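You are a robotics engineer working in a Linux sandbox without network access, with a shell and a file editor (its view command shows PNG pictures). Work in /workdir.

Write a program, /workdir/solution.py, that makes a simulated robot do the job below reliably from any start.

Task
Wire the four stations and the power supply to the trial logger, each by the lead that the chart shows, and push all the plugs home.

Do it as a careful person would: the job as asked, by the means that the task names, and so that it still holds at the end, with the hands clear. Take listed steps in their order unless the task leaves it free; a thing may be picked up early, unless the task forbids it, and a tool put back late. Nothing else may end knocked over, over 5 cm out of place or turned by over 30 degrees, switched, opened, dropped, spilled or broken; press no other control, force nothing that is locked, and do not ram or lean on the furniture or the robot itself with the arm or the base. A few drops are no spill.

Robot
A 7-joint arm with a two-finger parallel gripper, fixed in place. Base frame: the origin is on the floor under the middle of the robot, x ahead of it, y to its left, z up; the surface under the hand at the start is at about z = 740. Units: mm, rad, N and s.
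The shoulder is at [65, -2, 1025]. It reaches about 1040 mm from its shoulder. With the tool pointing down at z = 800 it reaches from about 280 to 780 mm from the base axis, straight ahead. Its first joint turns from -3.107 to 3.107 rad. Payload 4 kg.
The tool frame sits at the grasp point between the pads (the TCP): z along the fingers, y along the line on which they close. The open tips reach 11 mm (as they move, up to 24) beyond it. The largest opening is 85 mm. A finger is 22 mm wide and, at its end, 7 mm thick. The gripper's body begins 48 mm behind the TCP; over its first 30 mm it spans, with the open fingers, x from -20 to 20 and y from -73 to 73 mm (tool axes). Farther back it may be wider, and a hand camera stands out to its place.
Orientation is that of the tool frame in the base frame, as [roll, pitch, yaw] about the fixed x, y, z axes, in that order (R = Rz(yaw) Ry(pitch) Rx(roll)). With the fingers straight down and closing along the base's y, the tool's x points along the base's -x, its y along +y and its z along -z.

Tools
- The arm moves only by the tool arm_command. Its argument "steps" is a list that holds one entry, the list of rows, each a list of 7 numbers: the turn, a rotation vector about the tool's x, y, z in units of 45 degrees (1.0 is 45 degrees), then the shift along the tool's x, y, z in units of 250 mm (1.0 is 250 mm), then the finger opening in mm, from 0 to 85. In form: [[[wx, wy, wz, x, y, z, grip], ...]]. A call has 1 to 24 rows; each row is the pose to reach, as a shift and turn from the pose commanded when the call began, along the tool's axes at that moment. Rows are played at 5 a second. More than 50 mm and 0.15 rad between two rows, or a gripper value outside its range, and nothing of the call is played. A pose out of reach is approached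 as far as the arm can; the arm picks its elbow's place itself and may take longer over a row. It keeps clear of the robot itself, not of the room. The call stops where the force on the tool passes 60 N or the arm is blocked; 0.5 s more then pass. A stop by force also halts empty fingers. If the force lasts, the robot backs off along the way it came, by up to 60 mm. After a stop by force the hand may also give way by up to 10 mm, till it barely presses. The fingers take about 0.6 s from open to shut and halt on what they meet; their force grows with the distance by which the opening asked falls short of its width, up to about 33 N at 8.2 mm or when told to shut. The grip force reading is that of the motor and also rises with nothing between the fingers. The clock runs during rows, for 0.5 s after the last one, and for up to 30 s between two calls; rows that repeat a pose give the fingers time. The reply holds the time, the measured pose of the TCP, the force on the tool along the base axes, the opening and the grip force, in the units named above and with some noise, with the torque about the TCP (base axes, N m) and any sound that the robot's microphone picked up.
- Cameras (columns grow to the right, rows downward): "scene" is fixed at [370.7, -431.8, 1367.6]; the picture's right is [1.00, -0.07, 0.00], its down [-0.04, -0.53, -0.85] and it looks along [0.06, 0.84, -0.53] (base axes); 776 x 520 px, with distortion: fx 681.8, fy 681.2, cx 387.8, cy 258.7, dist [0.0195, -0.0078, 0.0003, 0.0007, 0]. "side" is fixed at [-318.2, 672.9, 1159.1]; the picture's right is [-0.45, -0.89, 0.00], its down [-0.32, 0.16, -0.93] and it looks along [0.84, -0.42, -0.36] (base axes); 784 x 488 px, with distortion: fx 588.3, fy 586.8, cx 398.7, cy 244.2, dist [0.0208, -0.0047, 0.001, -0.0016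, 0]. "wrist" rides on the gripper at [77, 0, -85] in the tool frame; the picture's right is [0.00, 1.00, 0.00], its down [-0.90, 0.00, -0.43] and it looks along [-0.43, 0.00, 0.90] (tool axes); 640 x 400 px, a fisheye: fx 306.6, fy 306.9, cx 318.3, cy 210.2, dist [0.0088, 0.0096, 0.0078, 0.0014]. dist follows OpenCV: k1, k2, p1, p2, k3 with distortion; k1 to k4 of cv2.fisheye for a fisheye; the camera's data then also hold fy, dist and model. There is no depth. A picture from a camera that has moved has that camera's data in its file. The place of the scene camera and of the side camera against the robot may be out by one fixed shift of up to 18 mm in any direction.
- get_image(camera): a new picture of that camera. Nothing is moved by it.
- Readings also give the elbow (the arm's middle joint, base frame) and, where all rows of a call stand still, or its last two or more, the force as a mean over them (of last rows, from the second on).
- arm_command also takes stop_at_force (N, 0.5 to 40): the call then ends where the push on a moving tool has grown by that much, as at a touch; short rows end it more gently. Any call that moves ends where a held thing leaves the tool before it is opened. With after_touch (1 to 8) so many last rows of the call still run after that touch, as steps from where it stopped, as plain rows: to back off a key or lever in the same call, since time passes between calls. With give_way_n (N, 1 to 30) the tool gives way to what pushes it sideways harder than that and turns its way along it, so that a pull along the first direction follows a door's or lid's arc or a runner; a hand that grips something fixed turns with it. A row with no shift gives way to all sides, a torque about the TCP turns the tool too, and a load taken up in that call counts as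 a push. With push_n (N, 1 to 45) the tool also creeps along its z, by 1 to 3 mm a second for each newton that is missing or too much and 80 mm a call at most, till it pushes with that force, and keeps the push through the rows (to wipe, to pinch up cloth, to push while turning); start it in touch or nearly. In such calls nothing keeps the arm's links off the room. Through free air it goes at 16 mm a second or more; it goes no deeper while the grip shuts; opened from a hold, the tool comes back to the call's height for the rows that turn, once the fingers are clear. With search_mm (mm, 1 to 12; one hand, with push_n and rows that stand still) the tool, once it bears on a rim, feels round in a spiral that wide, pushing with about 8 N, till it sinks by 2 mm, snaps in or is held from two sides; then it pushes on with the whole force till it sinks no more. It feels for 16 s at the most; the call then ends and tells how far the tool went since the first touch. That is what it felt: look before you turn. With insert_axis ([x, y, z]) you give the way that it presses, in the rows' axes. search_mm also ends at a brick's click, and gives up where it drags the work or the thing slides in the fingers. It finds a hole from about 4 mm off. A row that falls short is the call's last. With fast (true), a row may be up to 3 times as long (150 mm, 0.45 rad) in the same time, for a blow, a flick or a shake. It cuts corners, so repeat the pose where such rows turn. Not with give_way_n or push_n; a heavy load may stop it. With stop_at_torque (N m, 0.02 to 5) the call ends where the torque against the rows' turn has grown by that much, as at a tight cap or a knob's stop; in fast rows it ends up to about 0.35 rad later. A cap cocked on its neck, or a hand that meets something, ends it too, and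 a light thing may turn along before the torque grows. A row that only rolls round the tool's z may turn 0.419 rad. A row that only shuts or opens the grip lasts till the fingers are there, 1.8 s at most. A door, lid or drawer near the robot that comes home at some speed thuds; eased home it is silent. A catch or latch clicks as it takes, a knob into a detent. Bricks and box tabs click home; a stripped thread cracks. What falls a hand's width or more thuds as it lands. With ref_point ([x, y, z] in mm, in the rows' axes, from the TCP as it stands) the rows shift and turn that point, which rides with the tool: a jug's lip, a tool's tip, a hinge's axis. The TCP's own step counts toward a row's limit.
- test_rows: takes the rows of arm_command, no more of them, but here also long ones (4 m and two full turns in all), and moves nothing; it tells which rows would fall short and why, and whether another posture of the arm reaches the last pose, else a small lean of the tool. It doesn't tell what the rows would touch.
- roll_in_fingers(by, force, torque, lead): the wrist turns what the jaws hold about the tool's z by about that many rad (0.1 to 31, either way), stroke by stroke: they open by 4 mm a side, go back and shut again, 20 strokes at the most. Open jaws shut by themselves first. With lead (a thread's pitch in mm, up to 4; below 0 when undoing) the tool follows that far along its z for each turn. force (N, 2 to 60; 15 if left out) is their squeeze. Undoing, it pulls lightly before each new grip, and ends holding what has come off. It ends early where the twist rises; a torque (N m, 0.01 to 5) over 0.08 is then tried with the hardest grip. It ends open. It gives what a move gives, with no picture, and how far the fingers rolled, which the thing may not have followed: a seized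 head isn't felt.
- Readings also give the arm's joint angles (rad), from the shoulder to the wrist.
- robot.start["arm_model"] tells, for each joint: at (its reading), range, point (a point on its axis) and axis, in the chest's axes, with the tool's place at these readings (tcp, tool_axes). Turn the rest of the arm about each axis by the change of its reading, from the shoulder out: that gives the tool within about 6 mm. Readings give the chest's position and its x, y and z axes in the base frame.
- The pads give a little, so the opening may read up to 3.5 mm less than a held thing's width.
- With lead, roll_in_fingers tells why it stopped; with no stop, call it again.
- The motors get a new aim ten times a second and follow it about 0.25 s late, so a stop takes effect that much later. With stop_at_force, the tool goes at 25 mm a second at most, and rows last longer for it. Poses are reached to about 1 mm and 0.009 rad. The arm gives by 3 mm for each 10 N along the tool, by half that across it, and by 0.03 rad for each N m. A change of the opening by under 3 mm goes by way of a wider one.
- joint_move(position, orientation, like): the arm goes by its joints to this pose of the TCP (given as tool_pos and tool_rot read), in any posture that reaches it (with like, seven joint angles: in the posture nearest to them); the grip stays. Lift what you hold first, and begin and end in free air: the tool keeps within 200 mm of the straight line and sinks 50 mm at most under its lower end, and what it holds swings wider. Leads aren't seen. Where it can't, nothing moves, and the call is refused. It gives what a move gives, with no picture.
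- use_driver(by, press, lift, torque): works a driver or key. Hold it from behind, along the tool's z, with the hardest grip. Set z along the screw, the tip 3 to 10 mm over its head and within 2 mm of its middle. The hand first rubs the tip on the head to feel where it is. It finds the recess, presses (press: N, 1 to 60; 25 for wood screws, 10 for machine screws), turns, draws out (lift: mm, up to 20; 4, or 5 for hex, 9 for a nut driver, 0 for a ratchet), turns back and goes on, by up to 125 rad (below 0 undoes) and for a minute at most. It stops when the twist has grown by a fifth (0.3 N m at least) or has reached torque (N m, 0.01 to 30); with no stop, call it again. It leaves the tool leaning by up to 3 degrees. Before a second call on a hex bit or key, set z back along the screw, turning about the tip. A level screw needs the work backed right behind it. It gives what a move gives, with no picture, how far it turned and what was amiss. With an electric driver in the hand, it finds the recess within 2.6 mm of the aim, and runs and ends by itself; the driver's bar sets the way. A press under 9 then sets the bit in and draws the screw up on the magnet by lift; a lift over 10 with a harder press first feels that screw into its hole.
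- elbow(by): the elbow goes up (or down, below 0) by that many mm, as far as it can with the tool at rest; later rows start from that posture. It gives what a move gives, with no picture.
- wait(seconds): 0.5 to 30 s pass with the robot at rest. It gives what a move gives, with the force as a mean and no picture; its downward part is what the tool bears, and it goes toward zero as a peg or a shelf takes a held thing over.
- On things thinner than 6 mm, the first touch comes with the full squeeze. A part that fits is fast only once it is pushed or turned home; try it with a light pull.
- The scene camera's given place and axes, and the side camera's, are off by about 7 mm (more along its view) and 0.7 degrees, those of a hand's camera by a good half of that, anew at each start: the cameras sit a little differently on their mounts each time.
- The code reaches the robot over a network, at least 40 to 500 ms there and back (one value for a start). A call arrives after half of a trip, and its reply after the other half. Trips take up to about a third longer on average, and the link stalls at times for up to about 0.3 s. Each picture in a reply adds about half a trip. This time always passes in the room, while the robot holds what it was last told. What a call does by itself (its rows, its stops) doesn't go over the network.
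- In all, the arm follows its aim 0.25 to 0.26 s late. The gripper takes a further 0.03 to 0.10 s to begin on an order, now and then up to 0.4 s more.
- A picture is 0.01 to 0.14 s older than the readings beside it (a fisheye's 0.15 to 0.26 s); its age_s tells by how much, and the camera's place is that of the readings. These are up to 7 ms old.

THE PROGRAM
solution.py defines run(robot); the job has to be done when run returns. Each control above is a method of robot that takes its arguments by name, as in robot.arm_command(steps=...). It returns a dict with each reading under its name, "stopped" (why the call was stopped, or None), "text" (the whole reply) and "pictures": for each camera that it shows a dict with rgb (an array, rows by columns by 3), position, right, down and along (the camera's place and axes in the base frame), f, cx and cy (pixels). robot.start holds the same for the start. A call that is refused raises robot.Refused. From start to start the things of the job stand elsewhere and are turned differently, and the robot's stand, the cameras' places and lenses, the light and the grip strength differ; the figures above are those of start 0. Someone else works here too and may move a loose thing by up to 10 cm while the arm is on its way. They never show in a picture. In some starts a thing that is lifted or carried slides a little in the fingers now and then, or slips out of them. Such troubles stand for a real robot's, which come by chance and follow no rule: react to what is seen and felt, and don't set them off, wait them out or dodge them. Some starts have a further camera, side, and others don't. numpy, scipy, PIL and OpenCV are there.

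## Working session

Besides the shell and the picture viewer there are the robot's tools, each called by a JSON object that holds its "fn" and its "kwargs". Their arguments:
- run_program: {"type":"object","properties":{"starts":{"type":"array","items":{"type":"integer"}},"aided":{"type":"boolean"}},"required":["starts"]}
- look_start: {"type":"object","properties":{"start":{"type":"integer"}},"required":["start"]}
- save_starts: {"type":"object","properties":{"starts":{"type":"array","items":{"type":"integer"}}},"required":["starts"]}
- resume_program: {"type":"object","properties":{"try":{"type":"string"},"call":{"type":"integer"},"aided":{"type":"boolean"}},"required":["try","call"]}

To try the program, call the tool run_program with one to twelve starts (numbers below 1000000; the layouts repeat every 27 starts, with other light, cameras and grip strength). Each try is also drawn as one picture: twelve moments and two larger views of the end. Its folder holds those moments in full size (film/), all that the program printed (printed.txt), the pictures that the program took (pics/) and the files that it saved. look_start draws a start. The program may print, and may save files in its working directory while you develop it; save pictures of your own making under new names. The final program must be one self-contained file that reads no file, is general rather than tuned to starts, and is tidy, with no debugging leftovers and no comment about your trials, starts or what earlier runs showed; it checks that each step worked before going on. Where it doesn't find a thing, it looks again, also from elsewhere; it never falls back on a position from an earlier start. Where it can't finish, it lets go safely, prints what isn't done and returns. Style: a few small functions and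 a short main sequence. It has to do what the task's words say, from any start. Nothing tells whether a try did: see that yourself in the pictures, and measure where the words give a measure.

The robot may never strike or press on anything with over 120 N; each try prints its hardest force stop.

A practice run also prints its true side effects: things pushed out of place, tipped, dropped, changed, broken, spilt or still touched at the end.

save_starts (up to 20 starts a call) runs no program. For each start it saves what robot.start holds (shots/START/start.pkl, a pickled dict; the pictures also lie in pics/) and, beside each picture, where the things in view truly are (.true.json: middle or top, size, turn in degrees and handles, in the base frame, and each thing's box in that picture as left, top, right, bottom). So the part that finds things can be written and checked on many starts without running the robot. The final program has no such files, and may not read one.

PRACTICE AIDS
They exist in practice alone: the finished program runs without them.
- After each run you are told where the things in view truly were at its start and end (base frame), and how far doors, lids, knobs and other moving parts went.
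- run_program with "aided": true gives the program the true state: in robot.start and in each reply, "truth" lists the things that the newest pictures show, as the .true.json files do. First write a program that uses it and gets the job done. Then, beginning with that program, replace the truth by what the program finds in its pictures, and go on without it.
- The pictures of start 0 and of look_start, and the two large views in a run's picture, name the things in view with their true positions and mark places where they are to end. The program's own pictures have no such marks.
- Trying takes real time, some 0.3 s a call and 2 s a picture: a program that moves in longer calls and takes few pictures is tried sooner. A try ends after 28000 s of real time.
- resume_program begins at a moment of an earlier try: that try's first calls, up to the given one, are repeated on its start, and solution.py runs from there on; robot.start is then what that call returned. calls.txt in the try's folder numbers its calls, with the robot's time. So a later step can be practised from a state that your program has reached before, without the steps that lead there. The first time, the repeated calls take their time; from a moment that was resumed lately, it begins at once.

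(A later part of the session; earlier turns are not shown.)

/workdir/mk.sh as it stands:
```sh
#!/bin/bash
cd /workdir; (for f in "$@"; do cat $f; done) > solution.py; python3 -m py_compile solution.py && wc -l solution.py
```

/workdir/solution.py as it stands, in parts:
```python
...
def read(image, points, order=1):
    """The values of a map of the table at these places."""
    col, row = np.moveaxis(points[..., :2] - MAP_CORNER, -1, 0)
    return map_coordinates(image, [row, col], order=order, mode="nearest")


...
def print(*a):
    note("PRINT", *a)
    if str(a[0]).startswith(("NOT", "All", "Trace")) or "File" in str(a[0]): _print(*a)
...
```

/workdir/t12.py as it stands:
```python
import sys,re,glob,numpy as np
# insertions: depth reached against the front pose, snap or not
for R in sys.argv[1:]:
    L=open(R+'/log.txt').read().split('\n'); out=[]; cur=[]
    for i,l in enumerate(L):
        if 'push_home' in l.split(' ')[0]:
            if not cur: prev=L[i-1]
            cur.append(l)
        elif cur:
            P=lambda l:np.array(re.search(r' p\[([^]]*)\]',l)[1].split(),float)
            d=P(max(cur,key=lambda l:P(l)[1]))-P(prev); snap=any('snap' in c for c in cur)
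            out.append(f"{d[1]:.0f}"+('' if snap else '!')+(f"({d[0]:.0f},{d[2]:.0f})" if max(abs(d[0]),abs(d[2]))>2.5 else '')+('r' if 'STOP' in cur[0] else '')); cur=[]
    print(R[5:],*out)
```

```bash
cd /workdir && cat src/e_work.py
```

```text
# ---------------------------------------------------------------- looking and handling

def go(arm, bench, pos, angles, lowest, load=np.zeros((0, 3)), **options):
    """Go up to the lowest free height and across to above pos; load are held points in the tool frame."""
    points = np.vstack([hand_points(5 * round(arm.gap / 5 + 0.5)), load])
    turn, shares = arm.unwound(pos, angles) - arm.angles, np.linspace(0, 1, 40)
    for height in np.arange(lowest, lowest + 250, 10):
        start, end = (np.r_[p[:2], max(p[2], height)] for p in (arm.pos, pos))
        if all(bench.clear(start + s * (end - start) + points @ hand_axes(arm.angles + s * turn).T - 6 * Z)
               for s in shares):
            break
    if not ((start[2] < arm.pos[2] + 2 or arm.move(start, **options)) and arm.move(end, angles, **options)):
        raise Trouble("the hand was stopped on its way")


def travel(arm, bench, pos, angles, flipped, opening):
    """Take the empty hand to above a pose, with the wrist the given way round."""
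    if arm.pos[2] < OVER_CABLES - 5:
        arm.move(np.r_[arm.pos[:2], OVER_CABLES])
    if flipped != arm.flipped or not arm.sweeps(np.r_[pos[:2], max(pos[2], OVER_CABLES)], angles):
        go(arm, bench, HUB, (INWARD, 15, 0), OVER_CABLES)
        if flipped != arm.flipped:
            arm.repose(HUB, (INWARD, 15, 0), flipped)
    arm.grip = float(opening)
    go(arm, bench, pos, angles, OVER_CABLES)


def look(arm, bench, place, height=270, z=3):
    """A view of a place from straight above, or from as near to that as the camera gets."""
    outward = (place - arm.base) * [1, 1, 0] / np.linalg.norm((place - arm.base)[:2])
    turns = (0, -20, 20, -55, 55, -90, 90)
    for short, tilt, turn, flipped in itertools.product(range(0, 300, 20), (0, 15, 28), turns, wrists(arm)):
        angles, camera = (INWARD + turn, tilt, 0), np.r_[place[:2], height] - short * outward
        pos = camera - hand_axes(angles) @ CAMERA
        ahead = np.degrees(np.arctan2(short * outward @ way(angles[0]), height - z)) - tilt
        if -5 < ahead < 30 and arm.reaches(pos, angles, flipped) and bench.fits(pos - 10 * Z, angles, 85):
            travel(arm, bench, pos, angles, flipped, 85)
            return View(arm.shoot(), bench, z)
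    raise Trouble("the camera can't be brought over the table")


def find_loose(arm, bench):
    """Look for the loose plugs, in front of the boxes first and farther off while some are missing."""
    found = []
    places = sorted([(-170, -145), (170, -145)], key=lambda place: abs(place[0] - arm.pos[0]))
    places += [(-100, 110), (0, -200), (-340, -50), (340, -50), (110, 110)]
    for count, (x, y) in enumerate(places):
        view = look(arm, bench, np.array([x, y, 0]), 315)
        bench.note_cables(view, afresh=not count)
        found += [plug._replace(score=plug.score - 0.03 * bench.tries(plug))
                  for colour in KINDS if bench.free(colour) for plug in view.plugs(colour)
                  if plug.pos[1] < max(LOGGER[1], 1.8 * y)]
        bench.loose = [plug for colour in KINDS
                       for plug in bench.candidates(colour, found)[:len(bench.free(colour))]]
        sure = sum(plug.score > SURE for plug in bench.loose)
        if count and sure >= min(len(bench.free()), 3):
            break
    return bench.loose


def inspect(arm, bench, plug):
    """Look at a plug from straight above, for its exact place and what lies round it."""
    for _ in range(3):
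        view = look(arm, bench, plug.pos)
        bench.note_cables(view)
        exact = max(bench.candidates(plug.colour, view.plugs(plug.colour)), default=None,
                    key=lambda p: p.score - np.linalg.norm(p.pos - plug.pos) / 60)
        if exact is None or np.linalg.norm(exact.pos - plug.pos) > 120:
            break
        others = [p for p in bench.loose if p is not plug and np.linalg.norm(p.pos - exact.pos) > 13]
        bench.loose = [exact, *others]
        if np.linalg.norm(exact.pos - plug.pos) < 15:
            bench.map_heights(without=exact)
            return exact
        plug = exact
    raise Trouble(f"the {plug.colour} plug is not where it was seen")


def pick(arm, bench, grip, flipped):
    """Lower the fingers gently round a thing and shut them on it."""
    bench.gripped.append(grip.pos)
    travel(arm, bench, grip.pos, grip.angles, flipped, grip.width + PLAY)
    above = grip.pos + 16 * Z
    if not arm.move(above, grip.angles, step=20, stop_at_force=6):
        raise Trouble("the hand met something above the lead")
    arm.settle(above, grip.angles)
    arm.move(grip.pos, grip.angles, step=4, stop_at_force=4)
    if arm.pos[2] > grip.pos[2] + 3.5:
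        raise Trouble("the fingers did not get down beside the lead")
    arm.set_grip(0)
    return grip._replace(offset=(grip.offset + (grip.pos - arm.pos) @ arm.axes) * [1, 0, 1])


def holds(arm, kind):
    return abs(arm.gap - kind.width) < 1.6


def draw_out(arm, grip):
    """Draw the held plug back, and a little away from the boxes, from under what is wired."""
    back = -way(grip.angles[0] + grip.turn)
    aside = min(grip.draw, 25) * (back[1] * back - Y)
    if grip.draw:
        arm.move(arm.pos + grip.draw * (back + Z / 4) + aside, step=5, stop_at_force=TUG)


def carry(arm, bench, plug, grip, pos, angles):
    """Take the held plug, low, to above a pose of the hand; if it is held back, lay it down again."""
    front = BODY / 2 + KINDS[plug.colour].pin
    if grip.limp:       # it may droop or hang
        load = way(np.arange(0, 181, 15))[:, [0, 2, 1]] * min(abs(grip.offset[0]) + front, 160) + TIP * Z
    else:
        underside = grid((-TAIL, -8, -7), (front, 8, -7), 8)
        load = underside @ hand_axes((grip.turn, grip.angles[1], 0)) + grip.offset
    start, start_angles = arm.pos, arm.angles
    try:
        go(arm, bench, pos, angles, max(pos[2], grip.pos[2]) + 22, load,
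           stop_at_force=min(TUG + 2 * bench.tries(plug, np.inf), PUSH))
    except Trouble:
        if arm.gap < 1:
            raise Trouble(f"the {plug.colour} lead slipped out of the fingers") from None
        arm.move(np.r_[start[:2], arm.pos[2]], start_angles, stop_at_force=PUSH)
        arm.move(np.r_[start[:2], grip.pos[2]], step=10, stop_at_force=3)
        raise Trouble(f"the {plug.colour} lead is caught on something") from None


def let_go(arm):
    """Open a little, so as to leave the neighbours alone, and lift the hand off."""
    arm.set_grip(min(arm.gap + PLAY, 85) if arm.grip == 0 else arm.grip)
    height = max(arm.pos[2] + 20, OVER_CABLES)
    for force in (TUG, TUG, TUG, 2 * TUG, PUSH):
        if arm.move(np.r_[arm.pos[:2], height], step=10, stop_at_force=force) and abs(arm.force).max() < TUG:
            return
        pull = arm.force * [1, 1, 0]
        if np.linalg.norm(pull) > TUG / 2:      # a cable that hangs on a finger drops off once it is slack
            arm.move(arm.pos + 25 * pull / np.linalg.norm(pull), step=10, stop_at_force=TUG)
            height += 10


def put_down(arm, bench, plug, grip, pos, angles):
    """Lay the held plug down. One held by its cable lands first, and the hand then draws back."""
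    ahead = hand_axes(angles) @ grip.offset * [1, 1, 0] * grip.limp
    carry(arm, bench, plug, grip, pos + ahead, angles)
    arm.move(pos, angles, step=10, stop_at_force=3)
    let_go(arm)


def push_home(arm, socket, pos, angles):
    """Feel the held plug into its socket and push it; True if it snaps in or withstands a light pull."""
    pin, arm.heard = KINDS[socket.colour].pin, ""
    if not arm.move(pos - (pin - 5) * Y, angles, step=3, stop_at_force=3):
        arm.play([(arm.pos, arm.axes)] * 3,
                 push_n=PUSH / 2, insert_axis=(Y @ arm.axes).tolist(), search_mm=6)
        rise, short = arm.pos[2] - pos[2], pos[1] - arm.pos[1]
        if short > pin - 2:
            return False
        if pin == JACK.pin and rise > 1.5:      # the long pin points down and would jam
            level = np.add(angles, (0, np.degrees(rise / pin), 0))
            pos, angles = socket.pos + hand_axes(level) @ ((pos - socket.pos) @ hand_axes(angles)), level
            arm.move(np.r_[arm.pos[0], pos[1] - short, pos[2]], angles)
    for force in (PUSH, 1.5 * PUSH):
        if "snap" not in arm.heard:
            arm.move(arm.pos + (pos[1] + force - arm.pos[1]) * Y, angles, step=3, stop_at_force=force)
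    if "snap" in arm.heard:
        return True
    fast = arm.pos[1] > pos[1] - 2.5 and not arm.move(arm.pos - 9 * Y, step=1, stop_at_force=TUG - 1)
    return fast and "pop" not in arm.heard


def transfer(arm, bench, plug, socket, grip, flipped, angles):
    """Take a plug to its socket; if it won't go in, lay it down to be taken afresh."""
    kind = KINDS[plug.colour]
    grip = pick(arm, bench, grip, flipped)
    if not holds(arm, kind):
        raise Trouble(f"the {plug.colour} plug is not rightly in the fingers (gap {arm.gap} mm)")
    draw_out(arm, grip)
    pos = seat(socket, grip, angles)
    front = pos - (kind.pin + 14) * Y
    carry(arm, bench, plug, grip, front, angles)
    if holds(arm, kind) and arm.move(front, angles, step=10, stop_at_force=8):
        arm.settle(front, angles)
        if holds(arm, kind) and push_home(arm, socket, pos, angles):
            bench.filled.add(socket)
            return let_go(arm)
        arm.move(arm.pos + (front[1] - arm.pos[1]) * Y, step=5)
    if arm.gap < 1:
        raise Trouble(f"the {plug.colour} plug slipped out of the fingers")
    held = plug._replace(pos=np.r_[arm.pos[:2], plug.pos[2]], heading=INWARD)
    grip = grip._replace(pos=arm.pos, angles=angles)
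    if pose := plan_put_down(arm, bench, held, grip, flipped):
        put_down(arm, bench, held, grip, *pose)
    raise Trouble(f"the {plug.colour} plug did not go into {socket.name}")


def bring_out(arm, bench, plug):
    """Take up a plug that can't be wired from where it lies, by its cable if need be, and lay it free."""
    bench.note_cables(look(arm, bench, plug.pos - 70 * way(plug.heading)))
    bench.map_heights(without=plug)
    for grip, flipped in itertools.islice(moving_grips(arm, bench, plug), 0, 60, 3):
        if pose := plan_put_down(arm, bench, plug, grip, flipped):
            grip = pick(arm, bench, grip, flipped)
            if arm.gap < 1:
                raise Trouble(f"the fingers missed the {plug.colour} lead")
            draw_out(arm, grip)
            return put_down(arm, bench, plug, grip, *pose)
    raise Trouble(f"there is no room to take hold of the {plug.colour} lead")


def wire_next(arm, bench):
    """Wire one loose plug, or else bring it to where it can be wired from."""
    plug, socket = choose(arm, bench)
    tries = bench.tries(plug)
    bench.tried.append(plug)
    plug = inspect(arm, bench, plug)
    found = [grip for grip in body_grips(bench, plug) if grip.cost < 2 + tries]
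    plan = tries % 2 == 0 and plan_transfer(arm, bench, found, socket)
    if plan:
        transfer(arm, bench, plug, socket, *plan)
        bench.tried = [p for p in bench.tried if p.colour != plug.colour]
        print(f"{plug.colour} plug is home in {socket.name}")
    else:
        bring_out(arm, bench, plug)
        print(f"{plug.colour} plug brought into the open")


def push_again(arm, bench, socket, out):
    """Feel for a plug that stands out of its socket and push it home; False if none is there."""
    kind, offset = KINDS[socket.colour], np.array([-4, 0, TIP - 4])
    for tilt, flipped in itertools.product((15, 22, 29), wrists(arm)):
        angles = np.array([INWARD, tilt, 0])
        pos = socket.pos - (BODY / 2 + out) * Y - hand_axes(angles) @ offset
        if arm.reaches(pos + out * Y, angles, flipped):
            there = True
            with contextlib.suppress(Trouble):
                pick(arm, bench, Grip(pos, angles, kind.width, offset), flipped)
                if there := arm.gap > CABLE + 2:
                    arm.move(arm.pos + (out + 20) * Y, step=3, stop_at_force=1.2 * PUSH)
            let_go(arm)
            return there
    return True


def check_sockets(arm, bench):
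    """Look at every wired socket from above and push in what stands out; returns those not seen home."""
    outs = {}
    for socket in sorted(bench.filled, key=lambda s: -s.pos[0]):
        if not -3 < outs.get(socket, np.inf) < 1:
            view = look(arm, bench, socket.pos - 45 * Y, z=SOCKET_Z)
            outs |= {s: view.standing_out(s) for s in bench.filled
                     if abs(s.pos[0] - socket.pos[0]) < 90 and not -3 < outs.get(s, np.inf) < 1}
    usual = np.clip(np.median([*outs.values(), 0]), -2, 2)
    doubtful = {s: out - usual for s, out in outs.items() if out > usual + 2.2}
    for socket, out in doubtful.items():
        print(f"the plug in {socket.name} does not look home")
        if not push_again(arm, bench, socket, out if out < KINDS[socket.colour].pin else 0):
            bench.filled.remove(socket)
    return [s for s in bench.sockets if s in doubtful or s not in bench.filled]


def wire_all(arm, bench):
    """Wire and check, trying again what goes wrong; returns the sockets that are not done."""
    checks = 0
    for _ in range(ROUNDS):
        try:
            if bench.free() and find_loose(arm, bench):
                wire_next(arm, bench)
            else:
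                undone, checks = check_sockets(arm, bench), checks + 1
                if not undone or checks == 4:
                    return undone
        except (Trouble, arm.robot.Refused) as trouble:
            print(f"will try again: {trouble}")
            let_go(arm)
    return check_sockets(arm, bench)


def run(robot):
    arm = Arm(robot)
    try:
        find_logger(arm)
        bench = Bench(calibrate(arm), find_stations(arm), find_edge(arm))
        if undone := wire_all(arm, bench):
            raise Trouble("no plug is seen home in " + ", ".join(socket.name for socket in undone))
        print("All ten plugs are home.")
    except (Trouble, robot.Refused) as trouble:
        print(f"NOT DONE: {trouble}")
        let_go(arm)
```

```bash
cd /workdir && ls runs/020_start308 runs/020_start308/film | head -60; cat runs/020_start323/printed.txt | tail -40
```

```text
runs/020_start308:
b014.pkl
b017.pkl
b020.pkl
b023.pkl
b026.pkl
b029.pkl
b030.pkl
b033.pkl
b034.pkl
b037.pkl
b040.pkl
b043.pkl
b046.pkl
b049.pkl
b050.pkl
b053.pkl
b056.pkl
b060.pkl
b061.pkl
b064.pkl
calls.txt
film
film.png
log.txt
pics
printed.txt
s001.pkl
s002.pkl
s003.pkl
s004.pkl
s005.pkl
s006.pkl
s007.pkl
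s008.pkl
s009.pkl
s010.pkl
s011.pkl
s012.pkl
s013.pkl
s014.pkl
s015.pkl
s016.pkl
s017.pkl
s018.pkl
s019.pkl
s020.pkl
s021.pkl
s022.pkl
s023.pkl
s024.pkl
s025.pkl
s026.pkl
s027.pkl
s028.pkl
s029.pkl
s030.pkl
s031.pkl
s032.pkl
s033.pkl
All ten plugs are home.
```

View /workdir/runs/020_start308/film.png

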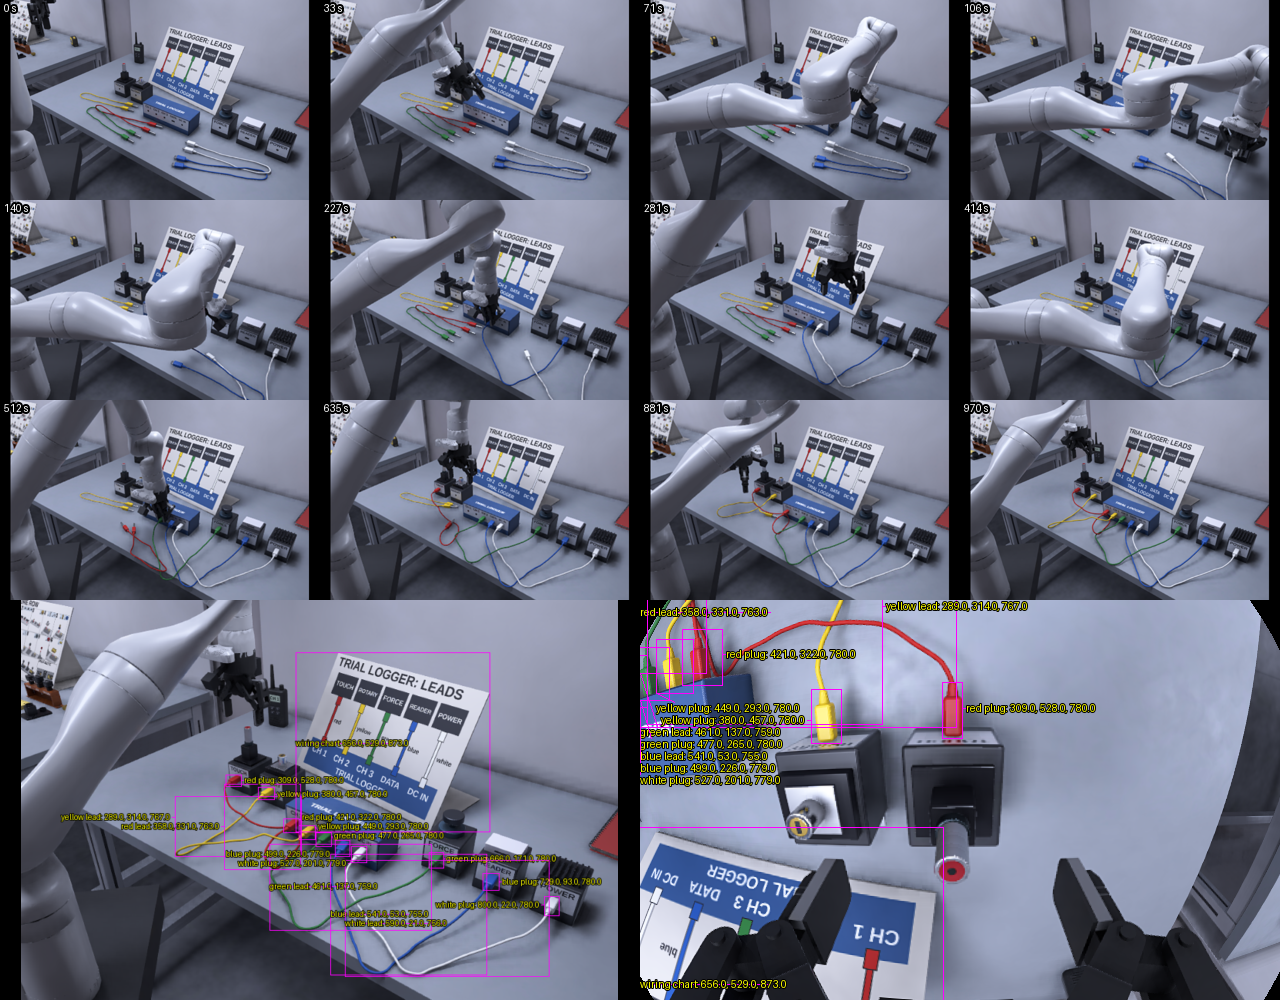

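```bash
cd /workdir && cp solution.py /tmp/solution_dev.py && ./mk.sh src/*.py && (python3 -m pyflakes solution.py 2>&1 | head; python3 -m pycodestyle --max-line-length=110 solution.py 2>&1 | head)
python3 - <<'E'
import ast,re,collections
src=open('/workdir/solution.py').read()
t=ast.parse(src)
names=collections.Counter()
for n in ast.walk(t):
    if isinstance(n,ast.Name) and isinstance(n.ctx,ast.Load): names[n.id]+=1
    if isinstance(n,ast.Attribute): names[n.attr]+=1
defs=[]
for n in ast.walk(t):
    if isinstance(n,(ast.FunctionDef,ast.ClassDef)): defs.append(n.name)
for n in t.body:
    if isinstance(n,ast.Assign):
        for x in ast.walk(n.targets[0]):
            if isinstance(x,ast.Name): defs.append(x.id)
    if isinstance(n,(ast.Import,ast.ImportFrom)):
        defs+= [(a.asname or a.name) for a in n.names]
print('unused', [d for d in defs if names[d]==0])
# unused locals / args
for f in ast.walk(t):
    if isinstance(f,ast.FunctionDef):
        st={x.id for x in ast.walk(f) if isinstance(x,ast.Name) and isinstance(x.ctx,ast.Store)}|{a.arg for a in f.args.args}
        ld={x.id for x in ast.walk(f) if isinstance(x,ast.Name) and isinstance(x.ctx,ast.Load)}
        u=st-ld-{'_','self'}
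        if u: print(f.name,u)
print(max(len(l) for l in src.splitlines()))
print(re.findall(r'open\(|pickle|truth|imwrite|os\.|dbg|debug|trial |start \d',src))
lens=sorted(((f.end_lineno-f.lineno+1,f.name) for f in ast.walk(t) if isinstance(f,ast.FunctionDef)),reverse=True)
print(lens[:8],len(lens))
E
grep -n -B3 -A2 '^# ------' solution.py | head -80
```

```text
1126 solution.py
python3.13: No module named pyflakes
python3.13: No module named pycodestyle
unused ['run', '__init__', '__init__', '__init__', '__init__']
110
['trial ', 'os.']
[(28, 'calibrate'), (28, '__init__'), (23, 'transfer'), (20, 'push_home'), (19, 'plan_put_down'), (18, 'map_heights'), (18, 'find_holes'), (18, 'carry')] 97
69-    """A step did not work."""
70-
71-
72:# ---------------------------------------------------------------- geometry
73-
74-def wrap(angle):
--
100-    return np.array(list(itertools.product(*lines)))
101-
102-
103:# ---------------------------------------------------------------- camera
104-
105-class Shot:
--
137-        return self.pos + rays * ((z - self.pos[2]) / np.minimum(rays[..., 2:], -1))
138-
139-
140:# ---------------------------------------------------------------- arm
141-
142-class Arm:
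--
278-        return Shot(picture, self.origin, self.frame).remount(self.mount)
279-
280-
281:# ---------------------------------------------------------------- logger, stations and sockets
282-
283-def spot_logger(shot, base):
--
416-    raise Trouble("the stations' sockets were not found")
417-
418-
419:# ---------------------------------------------------------------- leads
420-
421-class View:
--
541-    return kept
542-
543-
544:# ---------------------------------------------------------------- what is known of the bench
545-
546-class Bench:
--
665-    return np.vstack(parts)
666-
667-
668:# ---------------------------------------------------------------- planning
669-
670-def wrists(arm):
--
838-    return best[1]
839-
840-
841:# ---------------------------------------------------------------- looking and handling
842-
843-def go(arm, bench, pos, angles, lowest, load=np.zeros((0, 3)), **options):
```

```bash
cd /workdir && cat dbg.py; python3 t12.py runs/020* 2>&1 | tail -40
```

```text
# ==== development appendix
import pickle, traceback, builtins
np.set_printoptions(precision=1, suppress=True, linewidth=220)
LOG = open("log.txt", "w")
def note(*a):
    builtins.print(*a, file=LOG, flush=True)
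_print = builtins.print
def print(*a):
    note("PRINT", *a)
    if str(a[0]).startswith(("NOT", "All", "Trace")) or "File" in str(a[0]): _print(*a)
_play, _shoot, _repose, _lsq = Arm.play, Arm.shoot, Arm.repose, least_squares
import sys
def who():
    f = sys._getframe(2); out = []
    while f and f.f_code.co_name not in ("run", "_run") and len(out) < 4:
        out.append(f.f_code.co_name); f = f.f_back
    return "<".join(out)
def state(s):
    r = s.reading
    return (f"t{r['t']:.0f} p{s.pos} a{s.angles} F{np.array(r.get('mean force', r['ft_force'])) @ s.frame} gap {s.gap} q{np.array(r['joint angles'])}"
            f" {r.get('heard', '')} {r.get('the tool went since the first touch', '')} {str(r['stopped'] or '')[:90]}")
def play(s, poses, **o):
    ok = _play(s, poses, **o); note(who(), state(s)); return ok
def repose(s, *a):
    _repose(s, *a); note("REPOSE", who(), state(s))
NP = [0]
class Spy:
    def __init__(s, robot): s.r = robot; s.truth = None
    def __getattr__(s, k): return getattr(s.r, k)
    def get_image(s, **k):
        r = s.r.get_image(**k); s.truth = r.get("truth"); return r
def shoot(s):
    shot = _shoot(s); NP[0] += 1
    d = dict(shot.data); d["png"] = cv2.imencode(".png", d.pop("rgb"))[1]
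    pickle.dump(dict(data=d, origin=s.origin, frame=s.frame, mount=s.mount, truth=s.robot.truth, who=who(), pos=s.pos, angles=s.angles, gap=s.gap), open(f"s{NP[0]:03d}.pkl", "wb"))
    note("SHOT", NP[0], who()); return shot
Arm.play, Arm.shoot, Arm.repose = play, shoot, repose
_inspect, _choose, _pick = inspect, choose, pick
def truth_err(arm, p):
    T = arm.robot.truth; T = T["things"] if isinstance(T, dict) else T; out = []
    for t in T or []:
        if t["name"] == p.colour + " plug":
            h = t["yaw"] + 90; c = (np.array(t["centre"]) - (t["size"][2] / 2 - 25) * way(h) - arm.origin) @ arm.frame
            h += 45; out.append((np.linalg.norm(c - p.pos), (p.pos - c) @ turned(h), round(wrap(p.heading - h)), t["tilt"]))
    return min(out, key=lambda o: o[0])[1:] if out else ""
def inspect(arm, bench, plug):
    p = _inspect(arm, bench, plug); c = trace(bench.cables[p.colour], p); note("INSPECT", p.colour, p.pos, round(p.heading), round(p.score, 2), "cable", len(c), "err", truth_err(arm, p))
    dump(arm, bench, p); return p
def dump(arm, bench, p):
    pickle.dump(dict(plug=tuple(p), loose=[tuple(q) for q in bench.loose], filled=[tuple(q) for q in bench.filled], flipped=arm.flipped, edge=bench.edge, origin=arm.origin, frame=arm.frame,
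                     cables={k: cv2.imencode(".png", np.uint8(v * 255))[1] for k, v in bench.cables.items()}), open(f"b{NP[0]:03d}.pkl", "wb"))
_moving = moving_grips
def moving_grips(arm, bench, p):
    if sys._getframe(1).f_code.co_name == "bring_out": dump(arm, bench, p)
    return _moving(arm, bench, p)
def choose(arm, bench):
    p, s = _choose(arm, bench); note("LOOSE", " ".join(f"{q.colour[0]}({q.pos[0]:.0f},{q.pos[1]:.0f},{q.heading:.0f},{q.score:.2f})" for q in bench.loose), "->", p.colour, s.name); return p, s
def pick(arm, bench, grip, flipped):
    note("GRIP", grip.pos, grip.angles, grip.offset, flipped, round(grip.cost, 1), grip.width); return _pick(arm, bench, grip, flipped)
_out = View.standing_out
def standing_out(v, s):
    o = _out(v, s); note("OUT", s.name, o); return o
View.standing_out = standing_out
_edge = find_edge
def find_edge(arm):
    e = _edge(arm); note("EDGE", e, arm.origin, arm.mount); return e
_run = run
ROUNDS = 28
def run(robot):
    try:
        if robot.start["t"] > 1: main(*resumed(Spy(robot)))
        else: _run(Spy(robot))
    except Exception:
        print(traceback.format_exc()[-900:])
020_start298 24 23 27 26 46 45 45 45 45 46
020_start300 26 28 47 24 47 25 47 47 46 46
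020_start302 27 26 27 25 45 47 44(3,-2) 44 44 46
020_start303 23 23 22 23 46 46 44(-2,-5) 44(0,-3) 46 46
020_start304 25 26 24 23 46 45 46 46 48 47
020_start308 25(0,3) 23 23 25 46 45 46 18! 46 46 44(-1,-3)
020_start309 26 26 23 24 47 48 47 46 48 47
020_start310 23 24 22(-3,2) 25 47 44 47 47 48 46
020_start311 24 25 23 23 43 45 43 44 44 46
020_start315 24 23 22 23 46 46 45 46 47 45
020_start321 25 24 23 24 45 44 44 44 44 46
020_start323 26 23 23 26 45 46 44 45 46 47
```

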